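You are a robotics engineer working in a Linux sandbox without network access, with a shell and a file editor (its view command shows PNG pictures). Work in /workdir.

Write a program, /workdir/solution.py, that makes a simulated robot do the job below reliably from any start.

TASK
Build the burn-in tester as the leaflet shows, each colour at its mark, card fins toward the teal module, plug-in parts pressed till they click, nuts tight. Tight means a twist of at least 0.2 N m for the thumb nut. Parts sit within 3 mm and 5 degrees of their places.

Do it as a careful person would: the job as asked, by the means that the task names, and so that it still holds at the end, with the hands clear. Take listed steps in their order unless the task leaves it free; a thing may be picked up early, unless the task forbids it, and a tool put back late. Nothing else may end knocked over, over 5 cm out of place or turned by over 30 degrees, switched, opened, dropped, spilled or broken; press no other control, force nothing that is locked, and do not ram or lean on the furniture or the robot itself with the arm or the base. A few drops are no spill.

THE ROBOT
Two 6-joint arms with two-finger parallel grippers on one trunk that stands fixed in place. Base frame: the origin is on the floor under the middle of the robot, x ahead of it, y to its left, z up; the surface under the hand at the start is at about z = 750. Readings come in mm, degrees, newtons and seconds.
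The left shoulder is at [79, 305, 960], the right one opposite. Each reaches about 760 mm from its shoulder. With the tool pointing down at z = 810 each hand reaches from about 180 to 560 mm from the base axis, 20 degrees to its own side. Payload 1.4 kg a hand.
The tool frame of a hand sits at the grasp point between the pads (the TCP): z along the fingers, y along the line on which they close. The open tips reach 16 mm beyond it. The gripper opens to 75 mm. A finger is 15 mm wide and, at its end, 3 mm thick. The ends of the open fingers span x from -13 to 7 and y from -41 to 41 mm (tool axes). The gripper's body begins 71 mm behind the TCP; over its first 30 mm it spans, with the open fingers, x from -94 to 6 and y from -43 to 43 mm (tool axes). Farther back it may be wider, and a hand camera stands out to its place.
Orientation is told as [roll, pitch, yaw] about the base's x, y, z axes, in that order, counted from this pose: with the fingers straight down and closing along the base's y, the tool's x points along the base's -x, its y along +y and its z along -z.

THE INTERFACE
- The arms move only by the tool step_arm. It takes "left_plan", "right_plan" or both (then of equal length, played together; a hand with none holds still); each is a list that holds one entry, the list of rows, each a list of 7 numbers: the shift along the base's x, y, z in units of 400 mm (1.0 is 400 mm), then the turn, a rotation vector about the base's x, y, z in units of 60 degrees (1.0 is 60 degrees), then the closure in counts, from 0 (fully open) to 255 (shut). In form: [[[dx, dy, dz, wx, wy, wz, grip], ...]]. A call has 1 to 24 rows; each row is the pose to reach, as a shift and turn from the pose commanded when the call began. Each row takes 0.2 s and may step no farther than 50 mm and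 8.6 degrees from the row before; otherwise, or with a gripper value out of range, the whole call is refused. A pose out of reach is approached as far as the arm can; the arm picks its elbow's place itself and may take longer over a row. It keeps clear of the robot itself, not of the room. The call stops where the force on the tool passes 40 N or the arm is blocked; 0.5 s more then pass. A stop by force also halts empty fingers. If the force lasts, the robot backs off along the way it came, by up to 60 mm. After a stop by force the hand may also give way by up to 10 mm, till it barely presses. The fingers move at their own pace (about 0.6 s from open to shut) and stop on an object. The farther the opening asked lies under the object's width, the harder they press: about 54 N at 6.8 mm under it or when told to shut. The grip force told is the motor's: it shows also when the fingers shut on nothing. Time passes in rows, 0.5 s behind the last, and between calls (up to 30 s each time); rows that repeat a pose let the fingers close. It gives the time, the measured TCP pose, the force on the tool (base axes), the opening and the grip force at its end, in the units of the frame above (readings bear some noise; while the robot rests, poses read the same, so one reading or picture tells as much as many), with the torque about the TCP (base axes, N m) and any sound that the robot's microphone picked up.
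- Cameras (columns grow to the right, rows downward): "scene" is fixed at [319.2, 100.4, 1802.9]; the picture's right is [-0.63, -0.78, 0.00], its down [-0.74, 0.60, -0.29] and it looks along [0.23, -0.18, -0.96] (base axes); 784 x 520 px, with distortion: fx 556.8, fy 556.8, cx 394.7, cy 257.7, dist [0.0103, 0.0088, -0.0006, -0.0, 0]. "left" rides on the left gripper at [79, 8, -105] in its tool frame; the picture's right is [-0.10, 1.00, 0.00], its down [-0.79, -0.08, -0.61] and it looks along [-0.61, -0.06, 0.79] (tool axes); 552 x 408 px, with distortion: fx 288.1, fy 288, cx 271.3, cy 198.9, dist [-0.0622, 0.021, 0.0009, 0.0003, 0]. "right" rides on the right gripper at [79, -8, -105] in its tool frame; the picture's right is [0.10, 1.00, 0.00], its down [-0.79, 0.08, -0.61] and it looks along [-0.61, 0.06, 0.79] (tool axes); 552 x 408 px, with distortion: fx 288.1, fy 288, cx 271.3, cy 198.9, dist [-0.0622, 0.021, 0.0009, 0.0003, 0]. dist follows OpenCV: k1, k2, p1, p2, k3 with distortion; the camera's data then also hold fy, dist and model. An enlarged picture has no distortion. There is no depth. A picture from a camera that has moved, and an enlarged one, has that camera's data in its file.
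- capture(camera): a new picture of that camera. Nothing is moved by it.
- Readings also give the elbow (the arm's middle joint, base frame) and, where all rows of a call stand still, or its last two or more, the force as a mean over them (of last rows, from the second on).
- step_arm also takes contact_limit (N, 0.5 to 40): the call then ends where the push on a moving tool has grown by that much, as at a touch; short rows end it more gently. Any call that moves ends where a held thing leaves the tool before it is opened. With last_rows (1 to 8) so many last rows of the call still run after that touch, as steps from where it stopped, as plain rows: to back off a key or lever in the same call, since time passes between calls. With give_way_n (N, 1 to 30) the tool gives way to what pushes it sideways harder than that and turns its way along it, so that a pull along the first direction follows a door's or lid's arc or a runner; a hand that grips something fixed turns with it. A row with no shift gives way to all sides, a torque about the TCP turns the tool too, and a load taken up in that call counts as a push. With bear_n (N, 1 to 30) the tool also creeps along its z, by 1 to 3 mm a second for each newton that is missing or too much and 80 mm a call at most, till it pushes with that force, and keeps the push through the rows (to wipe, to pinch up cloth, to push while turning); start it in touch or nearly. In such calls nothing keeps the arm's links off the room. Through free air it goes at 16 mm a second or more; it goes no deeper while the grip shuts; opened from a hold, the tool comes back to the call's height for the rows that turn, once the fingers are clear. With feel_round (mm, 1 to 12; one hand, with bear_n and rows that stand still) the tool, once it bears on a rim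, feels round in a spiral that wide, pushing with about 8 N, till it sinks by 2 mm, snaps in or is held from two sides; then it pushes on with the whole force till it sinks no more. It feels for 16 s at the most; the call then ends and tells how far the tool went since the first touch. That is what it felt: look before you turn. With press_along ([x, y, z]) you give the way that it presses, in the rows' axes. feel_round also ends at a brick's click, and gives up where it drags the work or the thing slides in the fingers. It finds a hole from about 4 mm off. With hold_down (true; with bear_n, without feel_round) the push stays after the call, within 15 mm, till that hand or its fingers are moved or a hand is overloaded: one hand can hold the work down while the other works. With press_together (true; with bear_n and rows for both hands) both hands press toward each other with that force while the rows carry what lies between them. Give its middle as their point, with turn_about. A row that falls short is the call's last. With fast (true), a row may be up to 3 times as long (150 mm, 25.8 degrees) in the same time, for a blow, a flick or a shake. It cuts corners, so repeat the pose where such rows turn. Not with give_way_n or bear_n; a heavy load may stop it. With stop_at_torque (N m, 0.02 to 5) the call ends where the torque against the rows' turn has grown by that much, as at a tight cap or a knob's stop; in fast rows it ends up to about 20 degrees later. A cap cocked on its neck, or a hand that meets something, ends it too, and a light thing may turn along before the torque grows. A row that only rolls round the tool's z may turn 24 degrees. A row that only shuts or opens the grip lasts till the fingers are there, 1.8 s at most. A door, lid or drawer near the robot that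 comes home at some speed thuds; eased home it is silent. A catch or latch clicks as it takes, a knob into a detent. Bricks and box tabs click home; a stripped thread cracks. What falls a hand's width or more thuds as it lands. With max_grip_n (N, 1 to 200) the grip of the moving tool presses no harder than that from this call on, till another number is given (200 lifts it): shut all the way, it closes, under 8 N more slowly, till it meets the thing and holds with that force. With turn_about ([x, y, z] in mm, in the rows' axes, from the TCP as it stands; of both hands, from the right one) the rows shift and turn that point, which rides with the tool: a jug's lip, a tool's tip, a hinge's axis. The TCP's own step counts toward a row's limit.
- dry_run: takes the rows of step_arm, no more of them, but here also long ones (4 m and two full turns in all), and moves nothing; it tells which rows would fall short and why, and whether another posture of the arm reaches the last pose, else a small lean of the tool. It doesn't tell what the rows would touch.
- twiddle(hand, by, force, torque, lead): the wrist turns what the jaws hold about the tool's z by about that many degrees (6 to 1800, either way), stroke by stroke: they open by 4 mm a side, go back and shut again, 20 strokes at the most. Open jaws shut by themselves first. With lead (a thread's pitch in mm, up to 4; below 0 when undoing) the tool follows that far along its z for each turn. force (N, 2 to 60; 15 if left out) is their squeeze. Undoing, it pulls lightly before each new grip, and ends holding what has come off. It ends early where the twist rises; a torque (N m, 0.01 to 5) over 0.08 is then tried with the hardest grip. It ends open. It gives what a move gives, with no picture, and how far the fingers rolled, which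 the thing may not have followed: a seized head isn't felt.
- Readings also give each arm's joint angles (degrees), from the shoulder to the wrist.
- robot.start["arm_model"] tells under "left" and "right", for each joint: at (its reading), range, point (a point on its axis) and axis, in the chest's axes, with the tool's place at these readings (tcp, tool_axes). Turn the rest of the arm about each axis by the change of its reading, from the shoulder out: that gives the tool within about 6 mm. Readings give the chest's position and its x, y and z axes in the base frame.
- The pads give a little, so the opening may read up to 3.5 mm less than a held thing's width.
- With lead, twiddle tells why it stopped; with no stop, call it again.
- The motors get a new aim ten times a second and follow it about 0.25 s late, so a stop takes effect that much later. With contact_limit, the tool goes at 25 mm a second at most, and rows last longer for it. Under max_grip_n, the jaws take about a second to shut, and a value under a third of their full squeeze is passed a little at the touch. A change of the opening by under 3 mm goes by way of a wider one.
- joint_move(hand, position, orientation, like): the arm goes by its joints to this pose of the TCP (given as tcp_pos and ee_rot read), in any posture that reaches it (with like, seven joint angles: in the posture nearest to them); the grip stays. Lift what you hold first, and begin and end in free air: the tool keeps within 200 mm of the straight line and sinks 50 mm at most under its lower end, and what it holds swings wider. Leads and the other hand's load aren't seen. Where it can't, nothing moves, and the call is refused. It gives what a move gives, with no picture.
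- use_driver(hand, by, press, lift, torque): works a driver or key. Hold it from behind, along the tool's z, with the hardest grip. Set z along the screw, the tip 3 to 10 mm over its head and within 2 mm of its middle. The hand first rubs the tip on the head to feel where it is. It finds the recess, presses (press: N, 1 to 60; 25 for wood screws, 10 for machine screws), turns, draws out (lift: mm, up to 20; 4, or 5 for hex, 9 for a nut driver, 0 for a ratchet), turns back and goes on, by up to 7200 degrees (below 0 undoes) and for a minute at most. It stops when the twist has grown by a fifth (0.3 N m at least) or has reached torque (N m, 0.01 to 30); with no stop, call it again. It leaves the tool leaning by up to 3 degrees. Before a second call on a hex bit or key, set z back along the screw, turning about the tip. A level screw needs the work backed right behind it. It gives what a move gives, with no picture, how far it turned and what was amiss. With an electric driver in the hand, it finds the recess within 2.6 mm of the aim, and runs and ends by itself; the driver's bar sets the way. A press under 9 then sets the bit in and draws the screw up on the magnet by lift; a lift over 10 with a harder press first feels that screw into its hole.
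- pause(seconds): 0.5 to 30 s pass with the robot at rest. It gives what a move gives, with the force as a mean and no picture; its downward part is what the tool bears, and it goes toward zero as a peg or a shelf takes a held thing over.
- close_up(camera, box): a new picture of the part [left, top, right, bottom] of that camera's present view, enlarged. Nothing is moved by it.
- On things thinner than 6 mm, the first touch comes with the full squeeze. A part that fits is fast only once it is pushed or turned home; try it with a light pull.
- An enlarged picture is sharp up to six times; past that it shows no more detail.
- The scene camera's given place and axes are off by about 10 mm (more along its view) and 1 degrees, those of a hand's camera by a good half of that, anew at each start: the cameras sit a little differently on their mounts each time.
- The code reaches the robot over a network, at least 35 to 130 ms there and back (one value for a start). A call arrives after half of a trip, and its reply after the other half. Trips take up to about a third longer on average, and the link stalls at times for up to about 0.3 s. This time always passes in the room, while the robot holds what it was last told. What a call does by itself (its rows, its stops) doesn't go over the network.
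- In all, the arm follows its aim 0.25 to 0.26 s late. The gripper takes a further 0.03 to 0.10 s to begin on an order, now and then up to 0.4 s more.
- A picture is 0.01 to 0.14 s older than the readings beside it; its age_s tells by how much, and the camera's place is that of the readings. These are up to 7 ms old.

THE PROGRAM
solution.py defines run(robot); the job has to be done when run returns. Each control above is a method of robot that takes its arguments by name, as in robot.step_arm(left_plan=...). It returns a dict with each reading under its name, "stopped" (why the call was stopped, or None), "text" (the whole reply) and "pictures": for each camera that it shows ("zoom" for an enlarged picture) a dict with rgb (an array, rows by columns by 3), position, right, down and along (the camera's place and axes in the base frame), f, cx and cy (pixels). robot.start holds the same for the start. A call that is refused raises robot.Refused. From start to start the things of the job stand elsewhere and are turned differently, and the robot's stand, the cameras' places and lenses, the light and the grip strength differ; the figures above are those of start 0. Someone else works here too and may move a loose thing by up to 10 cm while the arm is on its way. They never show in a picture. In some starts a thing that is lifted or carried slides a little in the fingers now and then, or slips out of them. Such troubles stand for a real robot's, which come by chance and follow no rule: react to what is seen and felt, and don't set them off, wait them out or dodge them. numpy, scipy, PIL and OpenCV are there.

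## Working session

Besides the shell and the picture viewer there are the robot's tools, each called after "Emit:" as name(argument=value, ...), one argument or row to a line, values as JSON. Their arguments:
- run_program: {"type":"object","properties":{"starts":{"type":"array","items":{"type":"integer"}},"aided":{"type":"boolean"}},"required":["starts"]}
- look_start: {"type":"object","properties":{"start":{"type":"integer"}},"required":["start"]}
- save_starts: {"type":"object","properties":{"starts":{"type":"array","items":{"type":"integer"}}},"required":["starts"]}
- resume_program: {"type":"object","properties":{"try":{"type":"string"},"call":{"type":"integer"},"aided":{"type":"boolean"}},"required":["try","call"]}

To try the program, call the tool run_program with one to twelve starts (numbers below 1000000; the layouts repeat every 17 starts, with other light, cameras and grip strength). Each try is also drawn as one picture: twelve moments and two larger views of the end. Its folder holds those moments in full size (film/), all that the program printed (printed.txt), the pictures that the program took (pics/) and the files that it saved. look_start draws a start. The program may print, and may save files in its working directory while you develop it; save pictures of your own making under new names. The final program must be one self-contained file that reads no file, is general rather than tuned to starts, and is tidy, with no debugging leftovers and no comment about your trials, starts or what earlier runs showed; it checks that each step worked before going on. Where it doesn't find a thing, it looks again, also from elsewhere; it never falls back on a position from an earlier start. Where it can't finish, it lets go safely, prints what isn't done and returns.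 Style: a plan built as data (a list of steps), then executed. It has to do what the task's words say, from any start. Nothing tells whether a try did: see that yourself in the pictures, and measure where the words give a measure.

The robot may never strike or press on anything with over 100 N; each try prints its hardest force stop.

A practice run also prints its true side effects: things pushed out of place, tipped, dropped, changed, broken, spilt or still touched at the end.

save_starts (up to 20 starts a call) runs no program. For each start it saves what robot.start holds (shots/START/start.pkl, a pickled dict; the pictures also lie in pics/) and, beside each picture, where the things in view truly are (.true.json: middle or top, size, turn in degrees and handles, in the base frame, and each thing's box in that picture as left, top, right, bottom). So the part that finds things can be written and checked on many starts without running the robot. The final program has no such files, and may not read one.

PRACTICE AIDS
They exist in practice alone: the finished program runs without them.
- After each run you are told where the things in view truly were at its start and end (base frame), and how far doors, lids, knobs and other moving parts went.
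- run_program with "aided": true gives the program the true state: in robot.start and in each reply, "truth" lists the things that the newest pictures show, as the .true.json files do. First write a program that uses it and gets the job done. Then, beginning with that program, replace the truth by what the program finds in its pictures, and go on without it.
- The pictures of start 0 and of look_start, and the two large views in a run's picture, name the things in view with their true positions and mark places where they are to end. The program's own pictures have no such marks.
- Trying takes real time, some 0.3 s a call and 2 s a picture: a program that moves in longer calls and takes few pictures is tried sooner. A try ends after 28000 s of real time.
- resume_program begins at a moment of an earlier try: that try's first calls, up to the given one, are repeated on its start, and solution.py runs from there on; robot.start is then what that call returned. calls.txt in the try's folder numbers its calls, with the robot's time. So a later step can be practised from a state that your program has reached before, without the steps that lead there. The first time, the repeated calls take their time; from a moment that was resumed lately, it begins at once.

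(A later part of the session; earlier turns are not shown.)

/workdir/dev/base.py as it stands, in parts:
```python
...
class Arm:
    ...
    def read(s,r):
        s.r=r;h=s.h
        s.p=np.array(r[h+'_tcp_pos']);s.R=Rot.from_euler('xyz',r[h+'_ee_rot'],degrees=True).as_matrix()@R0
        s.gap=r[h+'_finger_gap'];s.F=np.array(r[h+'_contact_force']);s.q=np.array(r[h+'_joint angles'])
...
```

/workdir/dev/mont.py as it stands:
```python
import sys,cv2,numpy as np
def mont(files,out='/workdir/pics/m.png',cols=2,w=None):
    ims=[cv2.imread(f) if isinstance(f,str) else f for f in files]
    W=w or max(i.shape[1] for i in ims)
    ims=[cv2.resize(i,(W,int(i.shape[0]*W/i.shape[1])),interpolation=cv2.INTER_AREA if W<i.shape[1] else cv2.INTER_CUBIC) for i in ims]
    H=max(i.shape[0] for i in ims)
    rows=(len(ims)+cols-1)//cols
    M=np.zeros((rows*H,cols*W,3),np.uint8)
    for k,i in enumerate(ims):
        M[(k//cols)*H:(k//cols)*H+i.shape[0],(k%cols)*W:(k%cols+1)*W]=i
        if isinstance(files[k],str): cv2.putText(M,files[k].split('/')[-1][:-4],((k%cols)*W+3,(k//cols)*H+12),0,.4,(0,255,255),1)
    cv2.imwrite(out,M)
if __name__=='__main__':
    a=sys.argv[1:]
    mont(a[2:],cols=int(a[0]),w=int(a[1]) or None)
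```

View /workdir/pics/m.png

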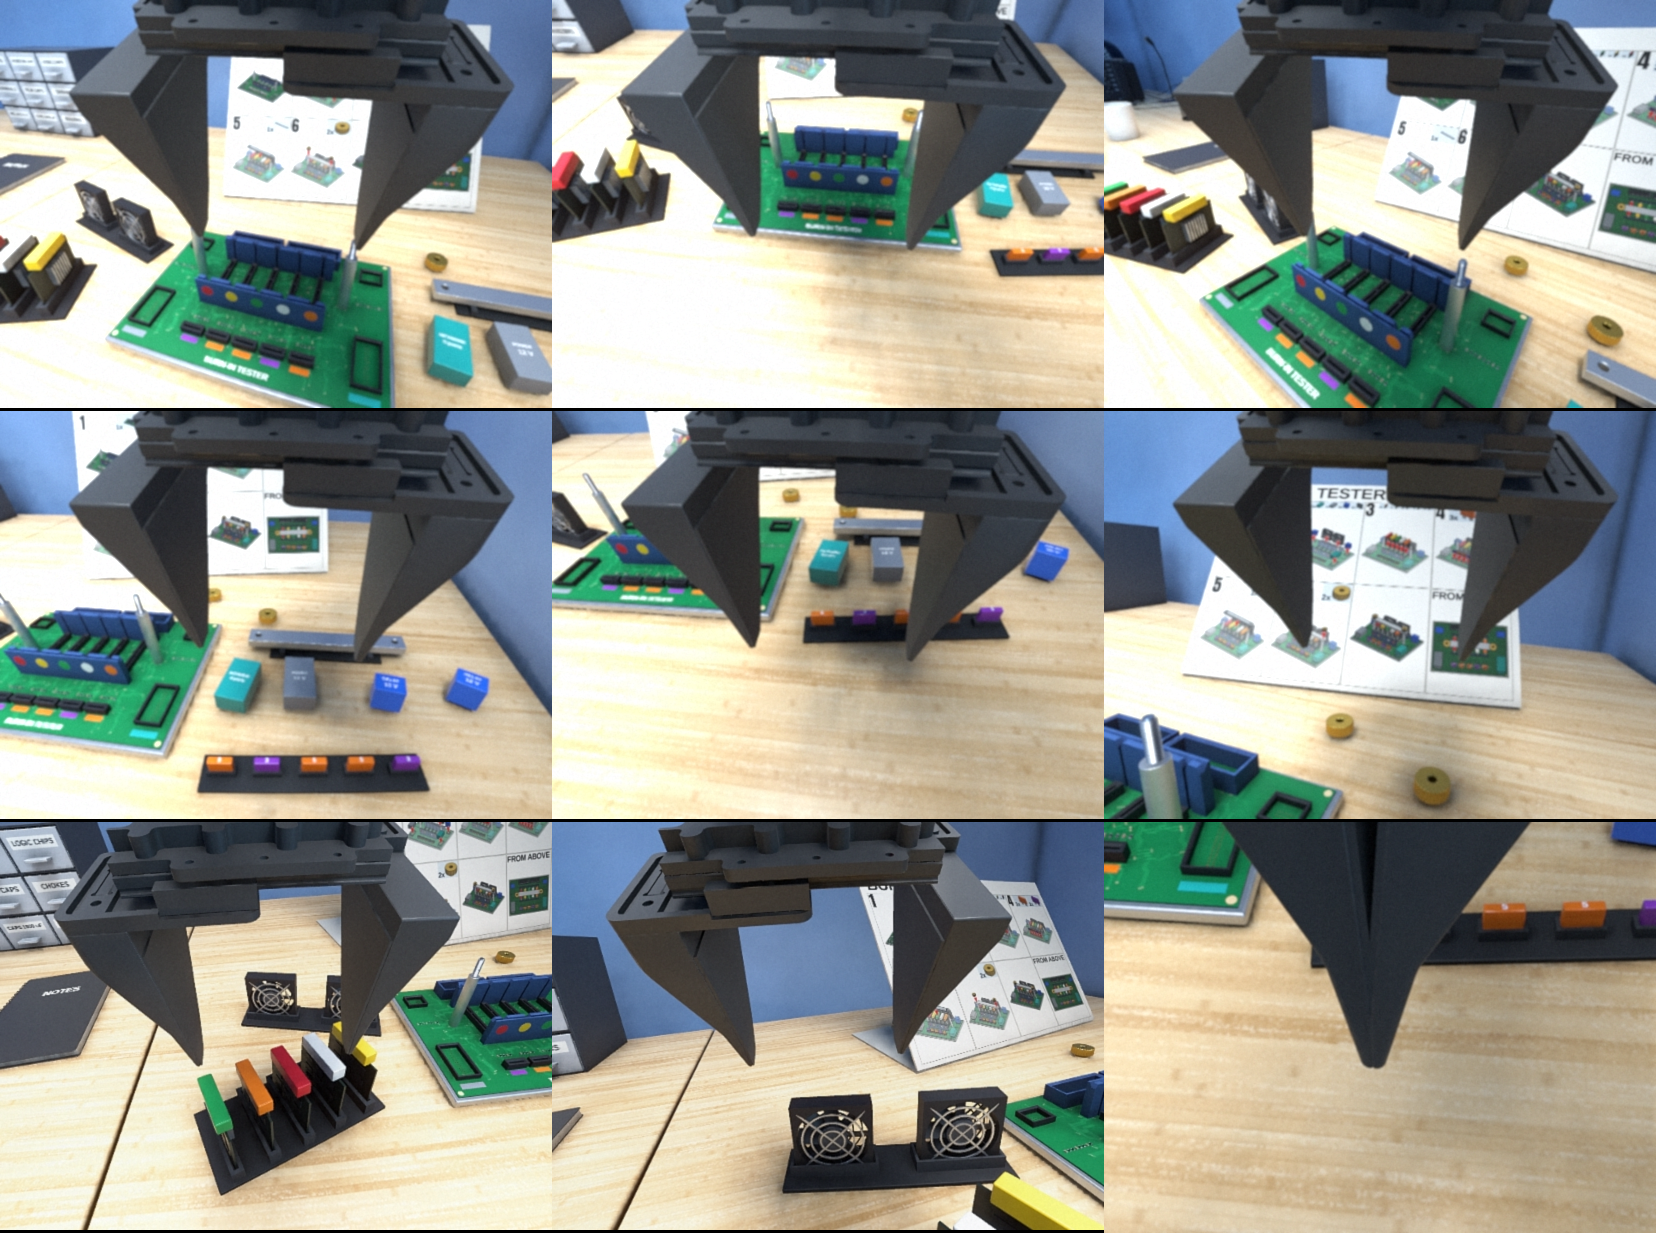

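```bash
cd /workdir; cat > dev/rect.py <<'EOF'
import numpy as np,cv2,pickle
def proj(p,P):
    d=np.asarray(P,float)-p['position'];z=d@p['along'];x=d@p['right']/z;y=d@p['down']/z
    if 'dist' in p:
        k1,k2,p1,p2,k3=p['dist'];r=x*x+y*y;f=1+k1*r+k2*r*r
        x,y=x*f+2*p1*x*y+p2*(r+2*x*x),y*f+p1*(r+2*y*y)+2*p2*x*y
    return np.stack([x*p['f']+p['cx'],y*p.get('fy',p['f'])+p['cy']],-1)
def top(p,c,w,z,s=4):
    x=c[0]+w[0]-np.arange(int(2*w[0]*s))/s;y=c[1]+w[1]-np.arange(int(2*w[1]*s))/s
    X,Y=np.meshgrid(x,y,indexing='ij');uv=proj(p,np.stack([X,Y,X*0+z],-1)).astype(np.float32)
    return cv2.remap(p['rgb'],uv[...,0],uv[...,1],cv2.INTER_CUBIC)
def load(s,run='006'): return pickle.load(open(f'/workdir/runs/{run}_start{s}/log.pkl','rb'))['log']
EOF
python3 - <<'EOF'
import sys;sys.path.insert(0,'dev')
from rect import *
from mont import mont
L=load(8);L2=load(11)
g=lambda im:(255*(im/255.)**.65).astype(np.uint8)[...,::-1].copy()
cv2.imwrite('pics/a.png',cv2.resize(g(L[1]['pic']['rgb']),None,fx=2,fy=2,interpolation=cv2.INTER_CUBIC))
cv2.imwrite('pics/b.png',cv2.resize(g(L2[1]['pic']['rgb']),None,fx=2,fy=2,interpolation=cv2.INTER_CUBIC))
EOF
```

```text
(no output)
```

View /workdir/pics/a.png

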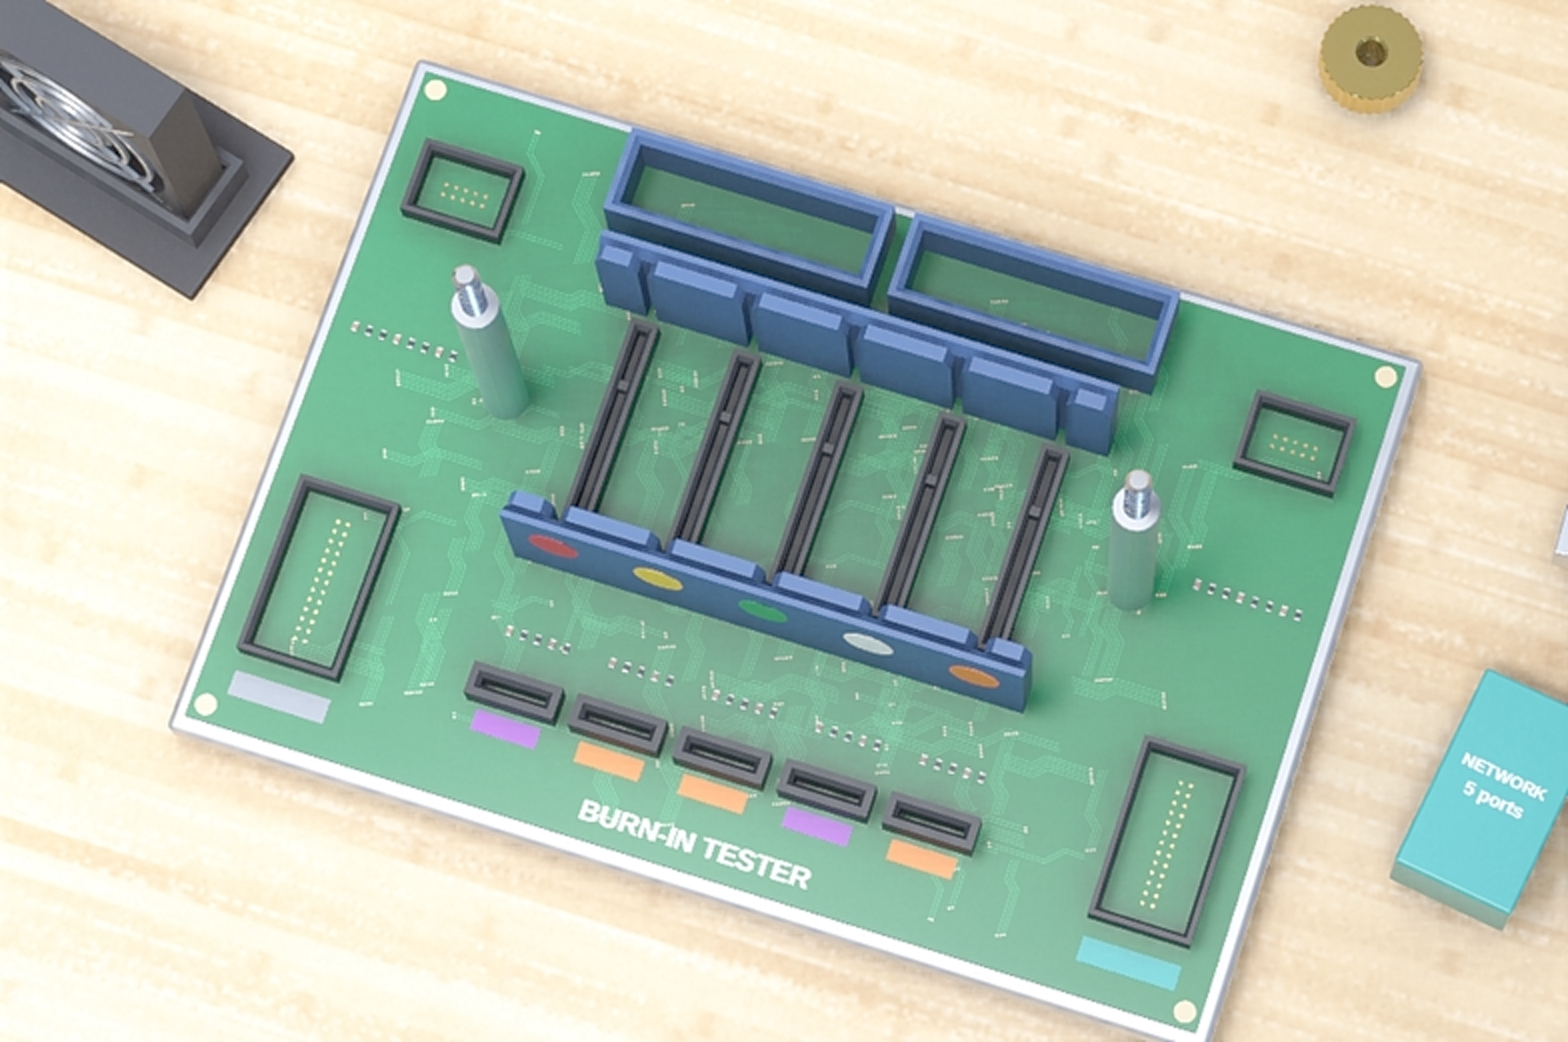

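View /workdir/pics/b.png

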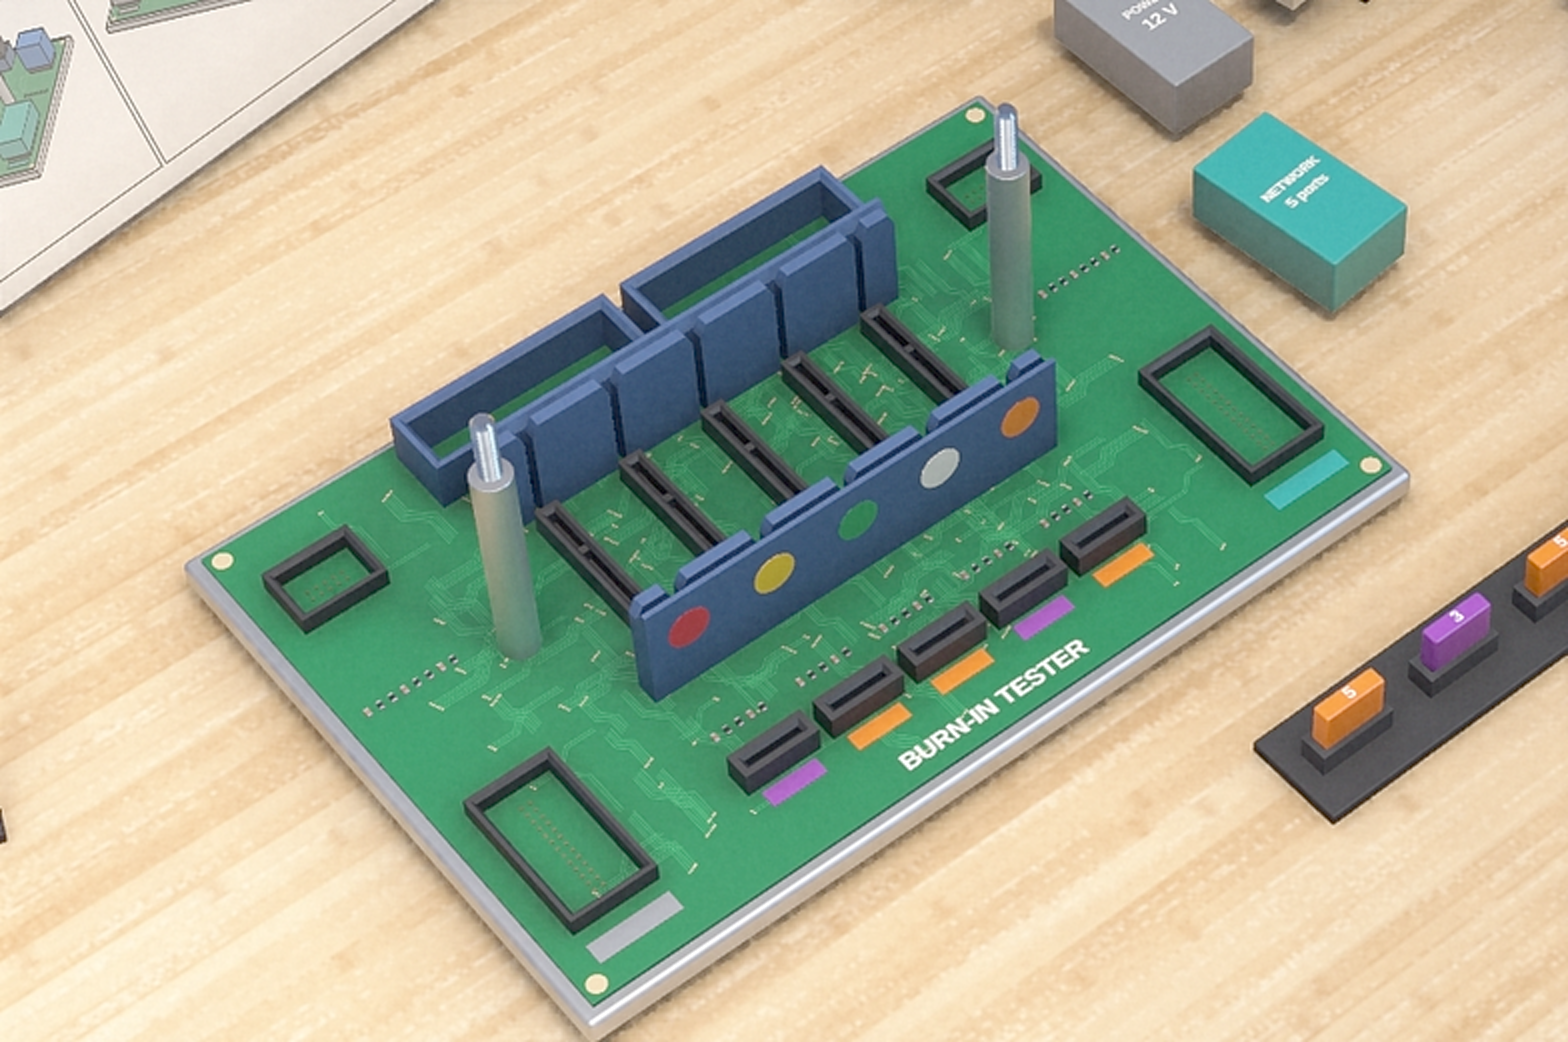

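```bash
cd /workdir; cat > dev/tri.py <<'EOF'
from rect import *
from scipy.optimize import least_squares
from scipy.spatial.transform import Rotation as Rot
np.set_printoptions(precision=1,suppress=True,linewidth=200)
A=load(8)[1]['pic'];B=load(11)[1]['pic']
D=dict(gBL=(436,90,222,561),gBR=(1386,376,975,115),gFL=(206,705,596,984),gFR=(1184,1011,1371,465),
cBL=(418,61,186,566),cBR=(1421,364,980,95),cFL=(170,724,592,1017),
rlBL=(427,139,262,576),rlBR=(526,168,346,524),rlFR=(500,238,389,571),rlFL=(402,208,305,624),
rrBL=(1258,391,926,183),rrFL=(1233,461,970,222),rrFR=(1333,491,1042,177),
mlBL=(302,475,463,803),mlBR=(401,506,549,746),mlFR=(338,676,658,871),mlFL=(237,645,571,927),
mrBL=(1146,736,1138,375),mrBR=(1247,766,1212,324),mrFR=(1190,940,1325,424),mrFL=(1088,910,1250,475),
flBL=(634,129,389,417),flBR=(895,207,606,293),flFL=(605,207,436,466),frBL=(916,213,621,284),frBR=(1180,291,823,165),
s1BL=(633,316,535,510),s1BR=(660,323,557,499),s5BL=(1043,443,860,314),s5BR=(1069,451,882,303),key1=(622,386,587,552),
raTL=(501,513,645,622),raBL=(513,554,657,702),raTR=(1028,675,1055,362),raBR=(1025,712,1057,444),
red=(552,545,688,626),yel=(657,578,773,573),gre=(762,610,857,519),whi=(868,643,939,467),ora=(974,676,1020,416),
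u1BL=(474,661,727,763),u1BR=(566,688,803,712),u1FR=(556,716,821,731),u1FL=(465,688,745,782),
u5BL=(892,791,1059,541),u5BR=(983,819,1130,496),u5FR=(973,848,1148,514),u5FL=(882,820,1077,560),
stL=(464,273,482,420),stR=(1138,480,1006,110),shL=(475,305,491,473),shR=(1136,510,1008,163),pbL=(505,400,520,643),pbR=(1132,590,1013,333),
mg=(279,697,635,926),mt=(1128,963,1306,479),mp1=(505,729,795,783),mo5=(922,859,1123,564),t2FL=(653,274,532,425),t2FR=(733,298,600,384),
ft2BL=(569,506,676,566),ft2BR=(650,531,742,531),brTR=(1117,386,878,199),brBR=(1108,455,898,298))
K=list(D);U=(np.array([D[k] for k in K],float)+.5)/2-.5
def cam(p,x):
    R=Rot.from_rotvec(x[:3]).as_matrix();q=dict(p)
    for k in('right','down','along'):q[k]=R@p[k]
    q['position']=p['position']+x[3:];return q
def res(x):
    P=x[12:].reshape(-1,3);G=dict(zip(K,P))
    r=[(proj(cam(A,x[:6]),P)-U[:,:2]).ravel(),(proj(cam(B,x[6:12]),P)-U[:,2:]).ravel()]
    for k,s in(('gBL',(1,1)),('gBR',(1,-1)),('gFL',(-1,1)),('gFR',(-1,-1))):
        r.append(10*(G[k]-[83*s[0],123*s[1],10]) *[0.001,0.001,1])
    g=[G[k] for k in('gBL','gBR','gFL','gFR')]
    r.append(10*np.array([g[0][0]-g[1][0],g[0][0]+g[2][0],g[0][0]+g[3][0],g[0][1]+g[1][1],g[0][1]-g[2][1],g[0][1]+g[3][1],G['cBL'][1]-G['cBR'][1]-260]))
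    r.append(x[[0,1,6,7]]*30)
    return np.concatenate(r)
x0=np.r_[0,0,0,-590,95,-750,0,0,0,-570,100,-750,np.zeros(3*len(K))]
o=least_squares(res,x0,x_scale=np.r_[[.001]*3,[1]*3,[.001]*3,[1]*3,np.ones(3*len(K))])
print(np.std(o.fun),o.x[:12]*([57]*3+[1]*3+[57]*3+[1]*3))
print('; '.join('%s %.1f %.1f %.1f'%(k,*P) for k,P in zip(K,o.x[12:].reshape(-1,3))))
EOF
cd dev; python3 tri.py
```

```text
0.3258480767677292 [  -0.     1.    -0.1 -567.8   97.6 -746.6    0.2    0.2    0.4 -573.2   98.7 -737.3]
gBL 82.7 122.8 10.0; gBR 82.7 -122.8 10.0; gFL -82.7 122.8 10.0; gFR -82.7 -122.8 10.0; cBL 89.1 130.1 7.9; cBR 89.1 -129.9 8.1; cFL -90.0 129.1 11.0; rlBL 67.9 119.2 15.4; rlBR 68.3 93.6 15.3; rlFR 49.0 93.6 14.9; rlFL 49.0 119.0 14.5; rrBL 68.4 -94.4 13.3; rrFL 49.1 -94.1 14.0; rrFR 49.0 -119.3 14.6; mlBL -22.7 119.2 15.0; mlBR -22.8 93.8 15.6; mlFR -67.3 94.1 12.7; mlFL -67.7 119.5 13.9; mrBL -22.3 -94.4 13.4; mrBR -22.7 -119.6 15.6; mrFR -67.4 -119.4 15.5; mrFL -67.3 -94.1 14.1; flBL 82.2 69.4 26.4; flBR 81.8 2.2 26.6; flFL 60.8 69.4 26.6; frBL 82.2 -3.0 26.0; frBR 82.3 -70.0 26.2; s1BL 38.8 55.4 18.5; s1BR 39.3 48.6 17.3; s5BL 38.6 -49.1 17.9; s5BR 38.3 -55.9 17.8; key1 21.4 52.3 16.0; raTL -24.6 64.2 42.7; raBL -25.5 64.5 11.3; raTR -23.9 -65.3 41.7; raBR -24.6 -64.8 10.0; red -25.3 52.5 31.8; yel -25.2 26.4 31.1; gre -25.3 0.1 31.5; whi -25.2 -26.2 31.3; ora -25.3 -52.5 31.4; u1BL -54.5 63.8 15.8; u1BR -54.2 40.5 16.1; u1FR -61.5 40.5 15.8; u1FL -61.4 63.6 15.3; u5BL -54.4 -41.3 17.1; u5BR -54.7 -64.1 17.6; u5FR -62.0 -64.0 17.3; u5FL -61.7 -41.2 16.5; stL 12.1 79.4 97.2; stR 12.0 -79.6 96.6; shL 11.9 79.3 77.3; shR 11.4 -79.7 77.3; pbL 11.4 79.7 10.8; pbR 12.2 -80.0 10.4; mg -75.7 106.6 10.7; mt -75.6 -106.6 10.2; mp1 -66.6 52.4 10.1; mo5 -66.4 -52.5 10.1; t2FL 42.8 49.7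 43.9; t2FR 42.3 29.3 45.0; ft2BL -18.4 49.3 46.0; ft2BR -18.0 29.5 43.5; brTR 48.9 -64.2 44.1; brBR 42.9 -64.4 9.7
```

```bash
mkdir -p /workdir/src; cd /workdir/src; cat > a_geom.py <<'EOF'
"""Builds the burn-in tester with two arms, a scene camera and two hand cameras.

Lengths are in mm, angles in degrees, poses are 4 x 4 matrices.
"""
import cv2
import numpy as np
from scipy.spatial.transform import Rotation

cv2.setNumThreads(1)

# ---------------------------------------------------------------- poses

TABLE = 750.0
X, Y, Z = np.eye(3)
DOWN = np.diag([-1.0, 1.0, -1.0])


def rot(vector):
    return cv2.Rodrigues(np.radians(np.asarray(vector, float)))[0]


def rotvec(matrix):
    return np.degrees(Rotation.from_matrix(matrix[:3, :3]).as_rotvec())


def pose(place=(0, 0, 0), turn=None):
    out = np.eye(4)
    out[:3, 3] = place
    if turn is not None:
        out[:3, :3] = turn
    return out


def flat(x, y, yaw=0.0, z=TABLE):
    return pose((x, y, z), rot(Z * yaw))


def inv(p):
    return pose(-p[:3, :3].T @ p[:3, 3], p[:3, :3].T)


def apply(p, points):
    return np.asarray(points, float) @ p[:3, :3].T + p[:3, 3]


def shifted(p, shift):
    return pose(p[:3, 3] + shift, p[:3, :3])


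def nudged(p, twist):
    """The pose after a shift and a turn about its own origin, both in the outer axes."""
    return pose(p[:3, 3] + twist[:3], rot(twist[3:]) @ p[:3, :3])


def between(a, b):
    """The twist that nudges a into b."""
    return np.r_[b[:3, 3] - a[:3, 3], rotvec(b[:3, :3] @ a[:3, :3].T)]


def yaw_of(p):
    return np.degrees(np.arctan2(p[1, 0] - p[0, 1], p[0, 0] + p[1, 1]))


def lean_of(p):
    return np.degrees(np.arccos(np.clip(p[2, 2], -1, 1)))


def wrap(angle, period=360.0):
    return (angle + period / 2) % period - period / 2


def norm(v):
    return float(np.linalg.norm(v))


def aim(yaw, tilt):
    """Tool axes with a level closing line and the fingers tilted away from the hand camera."""
    return rot(Z * yaw) @ rot(-Y * tilt) @ DOWN

EOF
cat > b_track.py <<'EOF'

# ---------------------------------------------------------------- shapes and edge fitting

COLOURS = {
    'wood': (222, 190, 145), 'pcb': (35, 120, 70), 'black': (42, 42, 46), 'navy': (45, 72, 120),
    'steel': (170, 175, 182), 'post': (105, 130, 115), 'gold': (225, 215, 150), 'brass': (140, 110, 35),
    'teal': (45, 155, 145), 'grey': (125, 125, 135), 'blue': (45, 75, 190), 'purple': (135, 60, 175),
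    'red': (210, 55, 65), 'yellow': (225, 195, 45), 'green': (55, 175, 85), 'white': (225, 228, 228),
    'orange': (228, 125, 50), 'finger': (50, 50, 52), 'card': (45, 45, 40), 'hole': (30, 28, 25)}
PAINTS = list(COLOURS)
PALETTE = np.array(list(COLOURS.values()), np.float32)


def box(paint, x, y, z):
    return paint, -1, (x[0], y[0], z[0]), (x[1], y[1], z[1])


def block(paint, x, y, length, width, z):
    return box(paint, (x - length / 2, x + length / 2), (y - width / 2, y + width / 2), z)


def rod(paint, axis, middle, radius, span):
    lo, hi = np.array(middle, float) - radius, np.array(middle, float) + radius
    lo[axis], hi[axis] = span
    return paint, axis, lo, hi


def frame(paint, x, y, length, width, wall, z):
    """Four walls round a pocket; length and width are the outer ones."""
    return ([block(paint, x + s * (length - wall) / 2, y, wall, width, z) for s in (-1, 1)]
            + [block(paint, x, y + s * (width - wall) / 2, length - 2 * wall, wall, z) for s in (-1, 1)])


class Shape:
    """A rigid thing made of boxes and rods along its axes, with points spread over their edges."""

    def __init__(self, solids, spacing=2.0):
        self.paint = np.array([PAINTS.index(s[0]) for s in solids])
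        self.axis = np.array([s[1] for s in solids])
        self.lo = np.array([s[2] for s in solids], np.float32)
        self.hi = np.array([s[3] for s in solids], np.float32)
        self.low, self.high = self.lo.min(0), self.hi.max(0)
        self.middle = (self.low + self.high) / 2.0
        self.corners = np.array([[(self.low, self.high)[i >> k & 1][k] for k in range(3)] for i in range(8)])
        self.spacing = spacing
        edges = [e for i in range(len(solids)) for e in self._edges(i)]
        self.points, self.ways, self.owner = self._stack(edges)

    @staticmethod
    def _stack(edges):
        return (np.concatenate([p for p, _, _ in edges]),
                np.concatenate([np.broadcast_to(w, p.shape) for p, w, _ in edges]),
                np.concatenate([np.full(len(p), i) for p, _, i in edges]))

    def _line(self, i, k, point):
        length = self.hi[i, k] - self.lo[i, k]
        count = int(length / self.spacing + 0.3)
        points = np.tile(np.asarray(point, float), (count, 1))
        points[:, k] = self.lo[i, k] + length * (np.arange(count) + 1) / (count + 1)
        return points, np.eye(3)[k], i

    def _edges(self, i):
        lo, hi, k = self.lo[i], self.hi[i], self.axis[i]
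        thin = hi - lo < 0.3
        if k < 0:
            for k in range(3):
                a, b = (k + 1) % 3, (k + 2) % 3
                for u in (hi[a], lo[a])[:2 - thin[a]]:
                    for v in (hi[b], lo[b])[:2 - thin[b]]:
                        yield self._line(i, k, u * np.eye(3)[a] + v * np.eye(3)[b])
            return
        a, b = np.eye(3)[(k + 1) % 3], np.eye(3)[(k + 2) % 3]
        radius = (hi - lo) @ a / 2
        count = max(8, int(2 * np.pi * radius / self.spacing))
        angle = np.arange(count)[:, None] * 2 * np.pi / count
        for end in (hi[k], lo[k])[:2 - thin[k]]:
            points = (lo + hi) / 2 + radius * (np.cos(angle) * a + np.sin(angle) * b)
            points[:, k] = end
            yield points, np.cos(angle) * b - np.sin(angle) * a, i

    def outline(self, eye):
        """The fixed edge points together with the rods' silhouettes as seen from eye."""
        edges = []
        for i in np.nonzero(self.axis >= 0)[0]:
            k = self.axis[i]
            middle = (self.lo[i] + self.hi[i]) / 2
            side = np.cross(np.eye(3)[k], eye - middle)
            side *= (self.hi[i] - self.lo[i])[(k + 1) % 3] / 2 / max(norm(side), 1e-6)
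            edges += [self._line(i, k, middle + side), self._line(i, k, middle - side)]
        if not edges:
            return self.points, self.ways, self.owner
        return tuple(np.concatenate(p) for p in zip((self.points, self.ways, self.owner), self._stack(edges)))

    def cast(self, eye, rays):
        """Distance, solid and face (0 to 2: normal axis, 3: round) that each ray meets first."""
        eye, rays = eye.astype(np.float32), rays.astype(np.float32)
        slope = 1 / np.where(np.abs(rays) < 1e-7, np.float32(1e-7), rays)
        a, b = (self.low - eye) * slope, (self.high - eye) * slope
        near = np.nonzero(np.minimum(a, b).max(1) <= np.maximum(a, b).min(1))[0]
        depth = np.full(len(rays), np.inf, np.float32)
        solid, face = np.zeros((2, len(rays)), int)
        if not len(near):
            return depth, solid, face
        rays, slope = rays[near], slope[near]
        a = (self.lo - eye).T[:, None, :] * slope.T[:, :, None]
        b = (self.hi - eye).T[:, None, :] * slope.T[:, :, None]
        enters, leave = np.minimum(a, b), np.maximum(a, b).min(0)
        enter = enters.max(0)
        for i in np.nonzero(self.axis >= 0)[0]:
            across = [(self.axis[i] + 1) % 3, (self.axis[i] + 2) % 3]
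            radius = (self.hi[i] - self.lo[i])[across[0]] / 2
            off, way = (eye - (self.lo[i] + self.hi[i]) / 2)[across], rays[:, across]
            square = (way * way).sum(1) + 1e-9
            mid = -(way @ off) / square
            room = (radius ** 2 - ((off + way * mid[:, None]) ** 2).sum(1)) / square
            half = np.sqrt(np.maximum(room, 0))
            enter[:, i] = np.where(room > 0, np.maximum(enter[:, i], mid - half), np.inf)
            leave[:, i] = np.minimum(leave[:, i], mid + half)
        enter[(enter > leave) | (enter < 0)] = np.inf
        first, rows = enter.argmin(1), np.arange(len(near))
        planes = enters[:, rows, first]
        depth[near], solid[near] = enter[rows, first], first
        face[near] = np.where(depth[near] > planes.max(0) + 1e-3, 3, planes.argmax(0))
        return depth, solid, face


class View:
    """A picture without distortion and the pose of its camera (x right, y down, z along)."""

    def __init__(self, picture):
        image = np.asarray(picture['rgb'])
        self.f, self.centre = float(picture['f']), np.array([picture['cx'], picture['cy']], float)
        if picture.get('dist') is not None:
            cx, cy = self.centre
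            seen = np.array([[self.f, 0, cx], [0, picture.get('fy', self.f), cy], [0, 0, 1]])
            ideal = np.array([[self.f, 0, cx], [0, self.f, cy], [0, 0, 1]])
            maps = cv2.initUndistortRectifyMap(seen, np.asarray(picture['dist'], float), None, ideal,
                                               image.shape[1::-1], cv2.CV_32FC1)
            image = cv2.remap(image, *maps, cv2.INTER_CUBIC, borderMode=cv2.BORDER_REPLICATE)
        self.rgb = image
        self.size = np.array(image.shape[1::-1])
        self.smooth = cv2.GaussianBlur(image.astype(np.float32), (0, 0), 0.7)
        u, _, v = np.linalg.svd(np.array([picture['right'], picture['down'], picture['along']], float).T)
        self.pose = pose(picture['position'], u @ v)
        self.blind = np.zeros(image.shape[:2], np.uint8)

    def project(self, points):
        local = apply(inv(self.pose), points)
        return local[..., :2] / np.maximum(local[..., 2:], 1.0) * self.f + self.centre

    def rays(self, pixels):
        rays = np.c_[(np.reshape(pixels, (-1, 2)) - self.centre) / self.f, np.ones(np.size(pixels) // 2)]
        return rays / np.linalg.norm(rays, axis=1)[:, None] @ self.pose[:3, :3].T

    def on_plane(self, pixels, z):
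        rays = self.rays(pixels)
        return self.pose[:3, 3] + rays * ((z - self.pose[2, 3]) / rays[:, 2])[:, None]

    def sees(self, pixels, margin=3):
        inside = np.all((pixels > margin) & (pixels < self.size - 1 - margin), axis=-1)
        u, v = np.moveaxis(np.clip(pixels, 0, self.size - 1).astype(int), -1, 0)
        return inside & (self.blind[v, u] == 0)

    def sample(self, pixels):
        pixels = pixels.astype(np.float32)
        return cv2.remap(self.smooth, pixels[..., 0], pixels[..., 1], cv2.INTER_LINEAR,
                         borderMode=cv2.BORDER_REPLICATE)

    def trace(self, pixels, bodies):
        """Distance, body (-1: the table), solid and shade (paint * 4 + face) behind each pixel."""
        rays = self.rays(pixels)
        depth = np.full(len(rays), 1e5)
        body, solid, shade = np.full(len(rays), -1), np.zeros(len(rays), int), np.full(len(rays), 2)
        for k, (shape, place) in enumerate(bodies):
            back = inv(place)
            d, s, f = shape.cast(apply(back, self.pose[:3, 3]), rays @ back[:3, :3].T)
            hit = d < depth
            depth[hit], body[hit], solid[hit], shade[hit] = d[hit], k, s[hit], (shape.paint[s] * 4 + f)[hit]
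        return depth, body, solid, shade


class Edges:
    """The edges of a placed shape that one view shows, with the colour step expected across each."""

    def __init__(self, view, shape, place, others=(), limit=900):
        self.view = view
        points, ways, owner = shape.outline(apply(inv(place), view.pose[:3, 3]))
        keep = np.nonzero(view.sees(view.project(apply(place, points)), 6))[0]
        if len(keep) > 3 * limit:
            keep = np.sort(np.random.default_rng(0).choice(keep, 3 * limit, replace=False))
        self.index, self.points, self.ways, owner = keep, points[keep], ways[keep], owner[keep]
        self.count = 0
        if not len(keep):
            return
        pixels, normals = self.locate(place)
        distance = np.linalg.norm(apply(place, self.points) - view.pose[:3, 3], axis=1)
        sides = np.concatenate([pixels - 1.2 * normals, pixels + 1.2 * normals])
        depth, body, solid, shade = (a.reshape(2, -1) for a in view.trace(sides, [(shape, place), *others]))
        slack = 0.6 + 5 * distance / view.f
        mine = (body == 0) & (solid == owner) & (np.abs(depth - distance) < slack)
        painted = shade[0] // 4 != shade[1] // 4
        good = mine.any(0) & (depth > distance - slack).all(0) & (shade[0] != shade[1])
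        self.index, self.points, self.ways = keep[good], self.points[good], self.ways[good]
        self.shade, self.painted, self.count = shade[:, good], painted[good], int(good.sum())
        self.step = PALETTE[self.shade[1] // 4] - PALETTE[self.shade[0] // 4]

    def locate(self, place):
        pixels = self.view.project(apply(place, self.points))
        along = self.view.project(apply(place, self.points + 0.1 * self.ways)) - pixels
        along /= np.linalg.norm(along, axis=1)[:, None] + 1e-9
        return pixels, along[:, ::-1] * (1, -1)

    def learn_colours(self, place):
        """Replaces the nominal colour steps by those that the picture shows beside the edges."""
        pixels, normals = self.locate(place)
        seen = self.view.sample(np.array([pixels - 2 * normals, pixels + 2 * normals]))
        pair = self.shade.min(0) * 1000 + self.shade.max(0)
        sign = np.where(self.shade[0] < self.shade[1], 1, -1)[:, None]
        for key in np.unique(pair):
            rows = pair == key
            if rows.sum() >= 4:
                step = np.median(((seen[1] - seen[0]) * sign)[rows], axis=0) * sign[rows]
                self.step[rows] = 0.25 * self.step[rows] + 0.75 * step

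    def response(self, place, reach):
        """How well the expected step shows at each whole-pixel offset along each edge's normal."""
        pixels, normals = self.locate(place)
        offsets = np.arange(-reach - 2, reach + 3)
        line = pixels[:, None] + offsets[:, None] * normals[:, None]
        aside = normals[:, None, ::-1] * (1.3, -1.3)
        profile = sum(self.view.sample(line + k * aside) for k in (-1, 0, 1)) / 3
        change = profile[:, 2:] - profile[:, :-2]
        way = self.step / (np.linalg.norm(self.step, axis=1)[:, None] + 1e-3)
        forward = np.einsum('nsc,nc->ns', change, way)
        astray = np.linalg.norm(change - forward[..., None] * way[:, None], axis=2)
        return pixels, normals, forward - 0.3 * astray

    def measure(self, place, reach):
        """Offset in pixels from each edge to its match, and the match's weight."""
        pixels, normals, score = self.response(place, reach)
        inner = score[:, 1:-1]
        peaks = (inner >= score[:, :-2]) & (inner >= score[:, 2:])
        offsets = np.arange(-reach, reach + 1)
        best = (np.sqrt(np.maximum(inner, 0)) * peaks * np.exp(-0.6 * (offsets / reach) ** 2)).argmax(1)
        rows = np.arange(self.count)
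        a, b, c = score[rows, best], score[rows, best + 1], score[rows, best + 2]
        offset = offsets[best] + np.clip(0.5 * (a - c) / np.minimum(a - 2 * b + c, -1e-3), -0.6, 0.6)
        weight = np.clip((b - 4) / 25, 0, 1) * peaks[rows, best] * np.where(self.painted, 1, 0.4)
        return pixels, normals, offset, weight

    def slopes(self, place, normals):
        """Pixels along the normals for each mm and degree of a nudge of the shape."""
        view = self.view
        world = apply(place, self.points)
        local = apply(inv(view.pose), world)
        push = np.c_[normals, -(normals * local[:, :2]).sum(1) / local[:, 2]] * (view.f / local[:, 2:])
        push = push @ view.pose[:3, :3].T
        return np.c_[push, np.radians(np.cross(world - place[:3, 3], push))]

    def best_shift(self, place, reach):
        """The shift in the picture, up to reach pixels, under which the edges match best."""
        _, normals, score = self.response(place, int(1.42 * reach) + 1)
        score = np.clip(score, 0, 45)[self.painted][::1 + self.count // 400]
        normals = normals[self.painted][::1 + self.count // 400]
        grid = np.mgrid[-reach:reach + 1, -reach:reach + 1].reshape(2, -1).T
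        column = np.rint(normals @ grid.T).astype(int) + score.shape[1] // 2
        total = np.take_along_axis(score, column, 1).sum(0) * (1 - 0.12 * (grid ** 2).sum(1) / reach ** 2)
        return grid[total.argmax()]


class Fit:
    """A fitted pose, the share of the edges that matched, their number and the pose's information."""

    def __init__(self, place, share=0.0, count=0, information=None):
        self.pose, self.share, self.count, self.information = place, share, count, information


def fit_shape(views, shape, guess, spread, others=(), search=0, reaches=(6, 4, 3, 2), axes=None):
    """Fits a shape to its edges; spread is the guess's uncertainty along and about the given axes."""
    axes = np.kron(np.eye(2), np.eye(3) if axes is None else axes[:3, :3])
    prior = axes @ np.diag(1 / np.maximum(np.asarray(spread, float), 1e-3) ** 2) @ axes.T
    place = guess
    if search:
        edges = Edges(views[0], shape, place, others)
        if edges.count < 8 or edges.painted.sum() < 6:
            return Fit(guess)
        shift = edges.best_shift(place, int(search))
        normals = edges.locate(place)[1]
        slopes = edges.slopes(place, normals) * np.sqrt(20 / edges.count)
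        wanted = normals @ shift * np.sqrt(20 / edges.count)
        place = nudged(place, np.linalg.solve(slopes.T @ slopes + prior, slopes.T @ wanted))
    for turn, reach in enumerate(reaches):
        if turn in (0, len(reaches) - 2):
            found = [e for e in (Edges(v, shape, place, others) for v in views) if e.count]
            if sum(e.count for e in found) < 8:
                return Fit(guess)
            for edges in found if turn else ():
                edges.learn_colours(place)
        matches = [e.measure(place, reach) for e in found]
        slopes = np.concatenate([e.slopes(place, m[1]) for e, m in zip(found, matches)])
        offset, weight = (np.concatenate([m[k] for m in matches]) for k in (2, 3))
        gone, twist = between(guess, place), np.zeros(6)
        for scale in np.geomspace(reach, max(0.6, reach / 5), 5):
            trust = weight / (1 + ((offset - slopes @ twist) / scale) ** 2) ** 1.5
            information = slopes.T @ (slopes * trust[:, None]) / (1 + trust.sum() / 150)
            pull = slopes.T @ (offset * trust) / (1 + trust.sum() / 150)
            twist = np.linalg.solve(information + prior, pull - prior @ gone)
        place = nudged(place, twist)
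    painted = np.concatenate([e.painted & (np.linalg.norm(e.step, axis=1) > 20) for e in found])
    matched = (np.abs(offset - slopes @ twist) < 1.3) & (weight > 0.15) & painted
    return Fit(place, matched.sum() / max(painted.sum(), 1), int(matched.sum()), information)

EOF
cd /workdir/dev; cat > lib.py <<'EOF'
import glob,sys,pickle,time
for _f in sorted(glob.glob('/workdir/src/*.py')): exec(compile(open(_f).read(),_f,'exec'))
np.set_printoptions(precision=2,suppress=True,linewidth=200)
from mont import mont
def load(s,run='006'): return pickle.load(open(f'/workdir/runs/{run}_start{s}/log.pkl','rb'))['log']
def draw(view,bodies,scale=1,gamma=.7,im=None,flip=False,crop=None):
    im=cv2.resize((255*(view.rgb/255.)**gamma).astype(np.uint8)[...,::-1],None,fx=scale,fy=scale,interpolation=cv2.INTER_CUBIC)
    for k,(s,p) in enumerate(bodies):
        e=Edges(view,s,p,[b for j,b in enumerate(bodies) if j!=k],limit=9000)
        if not e.count: continue
        px,n=e.locate(p)
        for q,nn,pa in zip(px,n,e.painted):
            t=nn[::-1]*(1,-1);c=(q+.5)*scale-.5
            cv2.line(im,tuple(((c-t*1.2)*16).astype(int)),tuple(((c+t*1.2)*16).astype(int)),(0,0,255) if pa else (255,255,0),1,cv2.LINE_AA,4)
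    if crop is not None: im=im[int(crop[1]*scale):int(crop[3]*scale),int(crop[0]*scale):int(crop[2]*scale)]
    return cv2.rotate(im,cv2.ROTATE_180) if flip else im
def tune(make,par,data,free=None,iters=3,fixed=(),spread=(20,20,20,4,4,4),reach=3,pw=.3):
    """data: list of [view,pose,others]; bundle-adjusts shape parameters"""
    par=dict(par);names=[k for k in (free or par) if k not in fixed]
    for it in range(iters):
        S=make(par);alts=[]
        for k in names:
            q=dict(par);q[k]+=1e-3;alts.append(make(q))
        H=np.eye(len(names)+1)*pw;g=np.zeros(len(names)+1);rs=[]
        for d in data:
            v,p=d[0],d[1];oth=d[2] if len(d)>2 else ()
            sp=d[3] if len(d)>3 else spread
            f=fit_shape([v],S,p,sp,oth,reaches=(3,2,2));p=d[1]=f.pose
            e=Edges(v,S,p,oth,limit=9000)
            if e.count<8: continue
            e.learn_colours(p);px,n,off,w=e.measure(p,reach);Jp=e.slopes(p,n)
            eye=apply(inv(p),v.pose[:3,3]);base=S.outline(eye)[0];cols=[]
            for a in alts:
                o=a.outline(eye)[0]
                cols.append((((o-base)[e.index]@p[:3,:3].T)*Jp[:,:3]).sum(1)/1e-3 if len(o)==len(base) else np.zeros(e.count))
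            Jq=np.array(cols+[np.sign(e.step.sum(1))*0]).T
            w=w/(1+(off/1.)**2);rs.append(np.sqrt((w*off**2).sum()/w.sum()))
            A=Jp.T@(Jp*w[:,None])+np.diag(1/np.maximum(sp,1e-3)**2);B=Jq.T@(Jp*w[:,None])
            H+=Jq.T@(Jq*w[:,None])-B@np.linalg.solve(A,B.T);g+=Jq.T@(w*off)-B@np.linalg.solve(A,Jp.T@(w*off))
        x=np.linalg.solve(H,g)
        for k,dx in zip(names,x): par[k]+=float(np.clip(dx*1.3,-.8,.8))
    print('rms',np.round(rs,2));print({k:round(v,2) for k,v in par.items()})
    return par
EOF
cat > fitboard.py <<'EOF'
from lib import *
par=dict(L=180,W=260,zb=8,pl=174,pw=254,zp=9.6,gx=82.5,gy=122.5,gr=2.5,rx=58,ry=106,rl=19,rw=25.2,rwall=2,rz=14.5,mx=-45,my=106,ml=44.5,mw=25.2,mwall=2,mz=14.5,
 fx=71,fy=36,fl=21.3,fw=67,fwall=3,fz=26,sx=12,sl=53.5,sw=7,swall=2.3,sz=17.6,pitch=26.,dotz=31,dotr=6,
 raf=-25,rat=3,raw=129,raz=42,tf=-18,tz=44,tg=3,tc=2,brb=49,ux=-58,ul=7.2,uw=23,uwall=2.6,uz=16.3,px=12,py=79,pr=6,pz=77,sr=3,stz=98,kx=-75.3,kl=6,kw=24,vx=-66.3,vl=6,vw=16)
def make(p):
    g=type('G',(),p);z=g.zp
    S=[block('steel',0,0,g.L,g.W,(0,g.zb)),block('pcb',0,0,g.pl,g.pw,(g.zb,z))]
    top=(z,z+.05)
    for s in(-1,1):
        S+=[rod('gold',2,(t*g.gx,s*g.gy,0),g.gr,top) for t in(-1,1)]
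        S+=frame('black',g.rx,s*g.ry,g.rl,g.rw,g.rwall,(z,g.rz))+frame('black',g.mx,s*g.my,g.ml,g.mw,g.mwall,(z,g.mz))+frame('navy',g.fx,s*g.fy,g.fl,g.fw,g.fwall,(z,g.fz))
        S+=[rod('post',2,(g.px,s*g.py,0),g.pr,(z,g.pz)),rod('steel',2,(g.px,s*g.py,0),g.sr,(g.pz,g.stz)),block('grey' if s>0 else 'teal',g.kx,s*g.my,g.kl,g.kw,top)]
    S+=[box('navy',(g.raf,g.raf+g.rat),(-g.raw/2,g.raw/2),(z,g.raz)),box('navy',(g.brb-g.rat,g.brb),(-g.raw/2,g.raw/2),(z,g.raz))]
    ys=[g.pitch*k for k in(-2,-1,0,1,2)]
    for a,b in zip([-g.raw/2]+[y+g.tg/2 for y in ys],[y-g.tg/2 for y in ys]+[g.raw/2]):
        for x in((g.raf+g.rat,g.tf),(2*g.sx-g.tf,g.brb-g.rat)):
            S.append(box('navy',x,(a,b),(z,g.tz)))
    for y,c,u in zip(ys,('orange','white','green','yellow','red'),('orange','purple','orange','orange','purple')):
        S+=frame('black',g.sx,y,g.sl,g.sw,g.swall,(z,g.sz))+frame('black',g.ux,y,g.ul,g.uw,g.uwall,(z,g.uz))
        S+=[rod(c,0,(0,y,g.dotz),g.dotr,(g.raf-.05,g.raf)),block(u,g.vx,y,g.vl,g.vw,top)]
    return Shape(S,2.017)
def coarse(view):
    hsv=cv2.cvtColor(view.rgb,cv2.COLOR_RGB2HSV)
    m=((hsv[...,0]>50)&(hsv[...,0]<88)&(hsv[...,1]>70)).astype(np.uint8)
    m=cv2.morphologyEx(m,cv2.MORPH_CLOSE,np.ones((5,5)))
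    n,l,st,c=cv2.connectedComponentsWithStats(m)
    v,u=np.nonzero(l==1+np.argmax(st[1:,4]))
    c,sz,a=cv2.minAreaRect(view.on_plane(np.c_[u,v],760)[:,:2].astype(np.float32))
    return flat(*c,wrap(a,90))
if __name__=='__main__':
    S=make(par);data=[];hand=[]
    for s in(0,3,8,11):
        L=load(s);v=View(L[1]['pic']);g=coarse(v);t=time.time()
        f=fit_shape([v],S,g,(10,10,20,2,2,3),search=12,reaches=(8,6,4,3,2))
        print(s,between(flat(0,0),f.pose),round(f.share,2),f.count,round(time.time()-t,2));data.append([v,f.pose])
        for l in L:
            if l['tag']!='board':continue
            v=View(l['pic']);t=time.time()
            f=fit_shape([v],S,data[-1][1] if 0 else g,(20,20,20,4,4,4),search=40,reaches=(12,9,6,4,3,2))
            print('  ',l['h'],between(flat(0,0),f.pose),round(f.share,2),f.count,round(time.time()-t,2));hand.append([v,f.pose])
    mont([draw(d[0],[(S,d[1])],flip=True) for d in hand[16:22]],cols=3)
    pickle.dump((data,hand),open('board.pkl','wb'))
EOF
python3 fitboard.py
```

```text
0 [617.26 -58.74  -5.4   -0.47   0.26  -0.09] 0.79 727 0.23
   right [630.99 -41.77   9.74   3.12  -0.99  -2.3 ] 0.83 675 0.24
   right [625.95 -47.8    6.88   2.54  -0.63  -2.8 ] 0.57 487 0.23
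   right [628.93 -96.73   6.65   1.91  -0.43  -2.54] 0.4 231 0.26
   right [626.6  -41.39  10.46   3.74  -1.58  -2.05] 0.7 441 0.24
   left [611.29 -76.77  -5.7    1.79   0.86   2.54] 0.25 182 0.32
   left [633.86 -62.49   7.04  -2.77  -0.25   2.  ] 0.81 660 0.31
   left [621.7  -52.55 -12.06  -1.18   2.35   2.15] 0.82 643 0.23
   left [613.71 -66.73  -6.9   -2.35   1.55  -1.72] 0.23 120 0.21
3 [ 572.03 -104.92    1.51   -0.29    0.47    0.22] 0.84 612 0.24
   right [ 585.52 -105.25   -0.5    -1.67   -2.73    0.64] 0.8 684 0.27
   right [577.47 -98.69   1.74  -1.22  -2.29   1.43] 0.55 468 0.26
   right [ 589.55 -104.94   -1.57   -1.89   -3.3     0.31] 0.84 594 0.22
   right [ 580.72 -101.83    5.58   -1.16   -2.52   -0.32] 0.7 493 0.22
   left [ 575.94 -108.86    5.81    0.1    -1.14   -1.66] 0.76 628 0.22
   left [ 575.53 -108.89    5.72    0.09   -1.04   -1.61] 0.76 625 0.22
   left [ 577.52 -106.46    6.16    0.02   -1.05   -1.33] 0.85 658 0.23
   left [ 576.3  -107.48    7.68    0.4    -1.17   -1.27] 0.71 524 0.23
8 [585.89 -96.87   2.6    0.4   -1.11   0.14] 0.74 660 0.21
   right [578.38 -99.65   2.39  -0.62  -0.9   -1.53] 0.84 690 0.23
   right [ 574.4  -100.05    4.46   -1.1    -0.71   -0.99] 0.59 500 0.23
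   right [578.65 -99.67   1.17  -0.47  -0.79  -1.81] 0.86 555 0.23
   right [576.84 -95.57   6.12  -0.06  -1.29  -1.95] 0.74 504 0.22
   left [ 577.99 -106.22    1.52   -1.67    0.5    -0.57] 0.86 699 0.23
   left [ 578.19 -106.81    2.56   -1.79    0.41   -0.59] 0.86 706 0.23
   left [ 580.19 -104.89    2.13   -1.67    0.51   -0.39] 0.85 683 0.23
   left [ 579.62 -103.73    3.33   -1.54    0.52   -0.56] 0.82 628 0.24
11 [ 573.15 -105.48   -8.93   -0.26   -0.14   -0.41] 0.84 624 0.29
   right [580.92 -86.51  12.55   2.65  -6.08   0.06] 0.36 301 0.22
   right [584.81 -88.93   4.59   2.74  -1.07  -0.69] 0.63 548 0.23
   right [583.64 -86.99  14.04   2.65  -4.79   0.03] 0.39 278 0.22
   right [575.17 -89.11  12.32   1.39  -2.15   0.15] 0.36 226 0.23
   left [591.26 -72.76  12.49  -0.74  -8.09  -1.68] 0.16 97 0.23
   left [ 562.74 -112.58  -17.82    4.25    3.13    2.95] 0.25 117 0.22
   left [566.02 -70.35 -31.75   7.53  10.8    0.16] 0.24 128 0.24
   left [546.03 -81.04   2.88  -0.83   7.05  -0.45] 0.25 112 0.21
```

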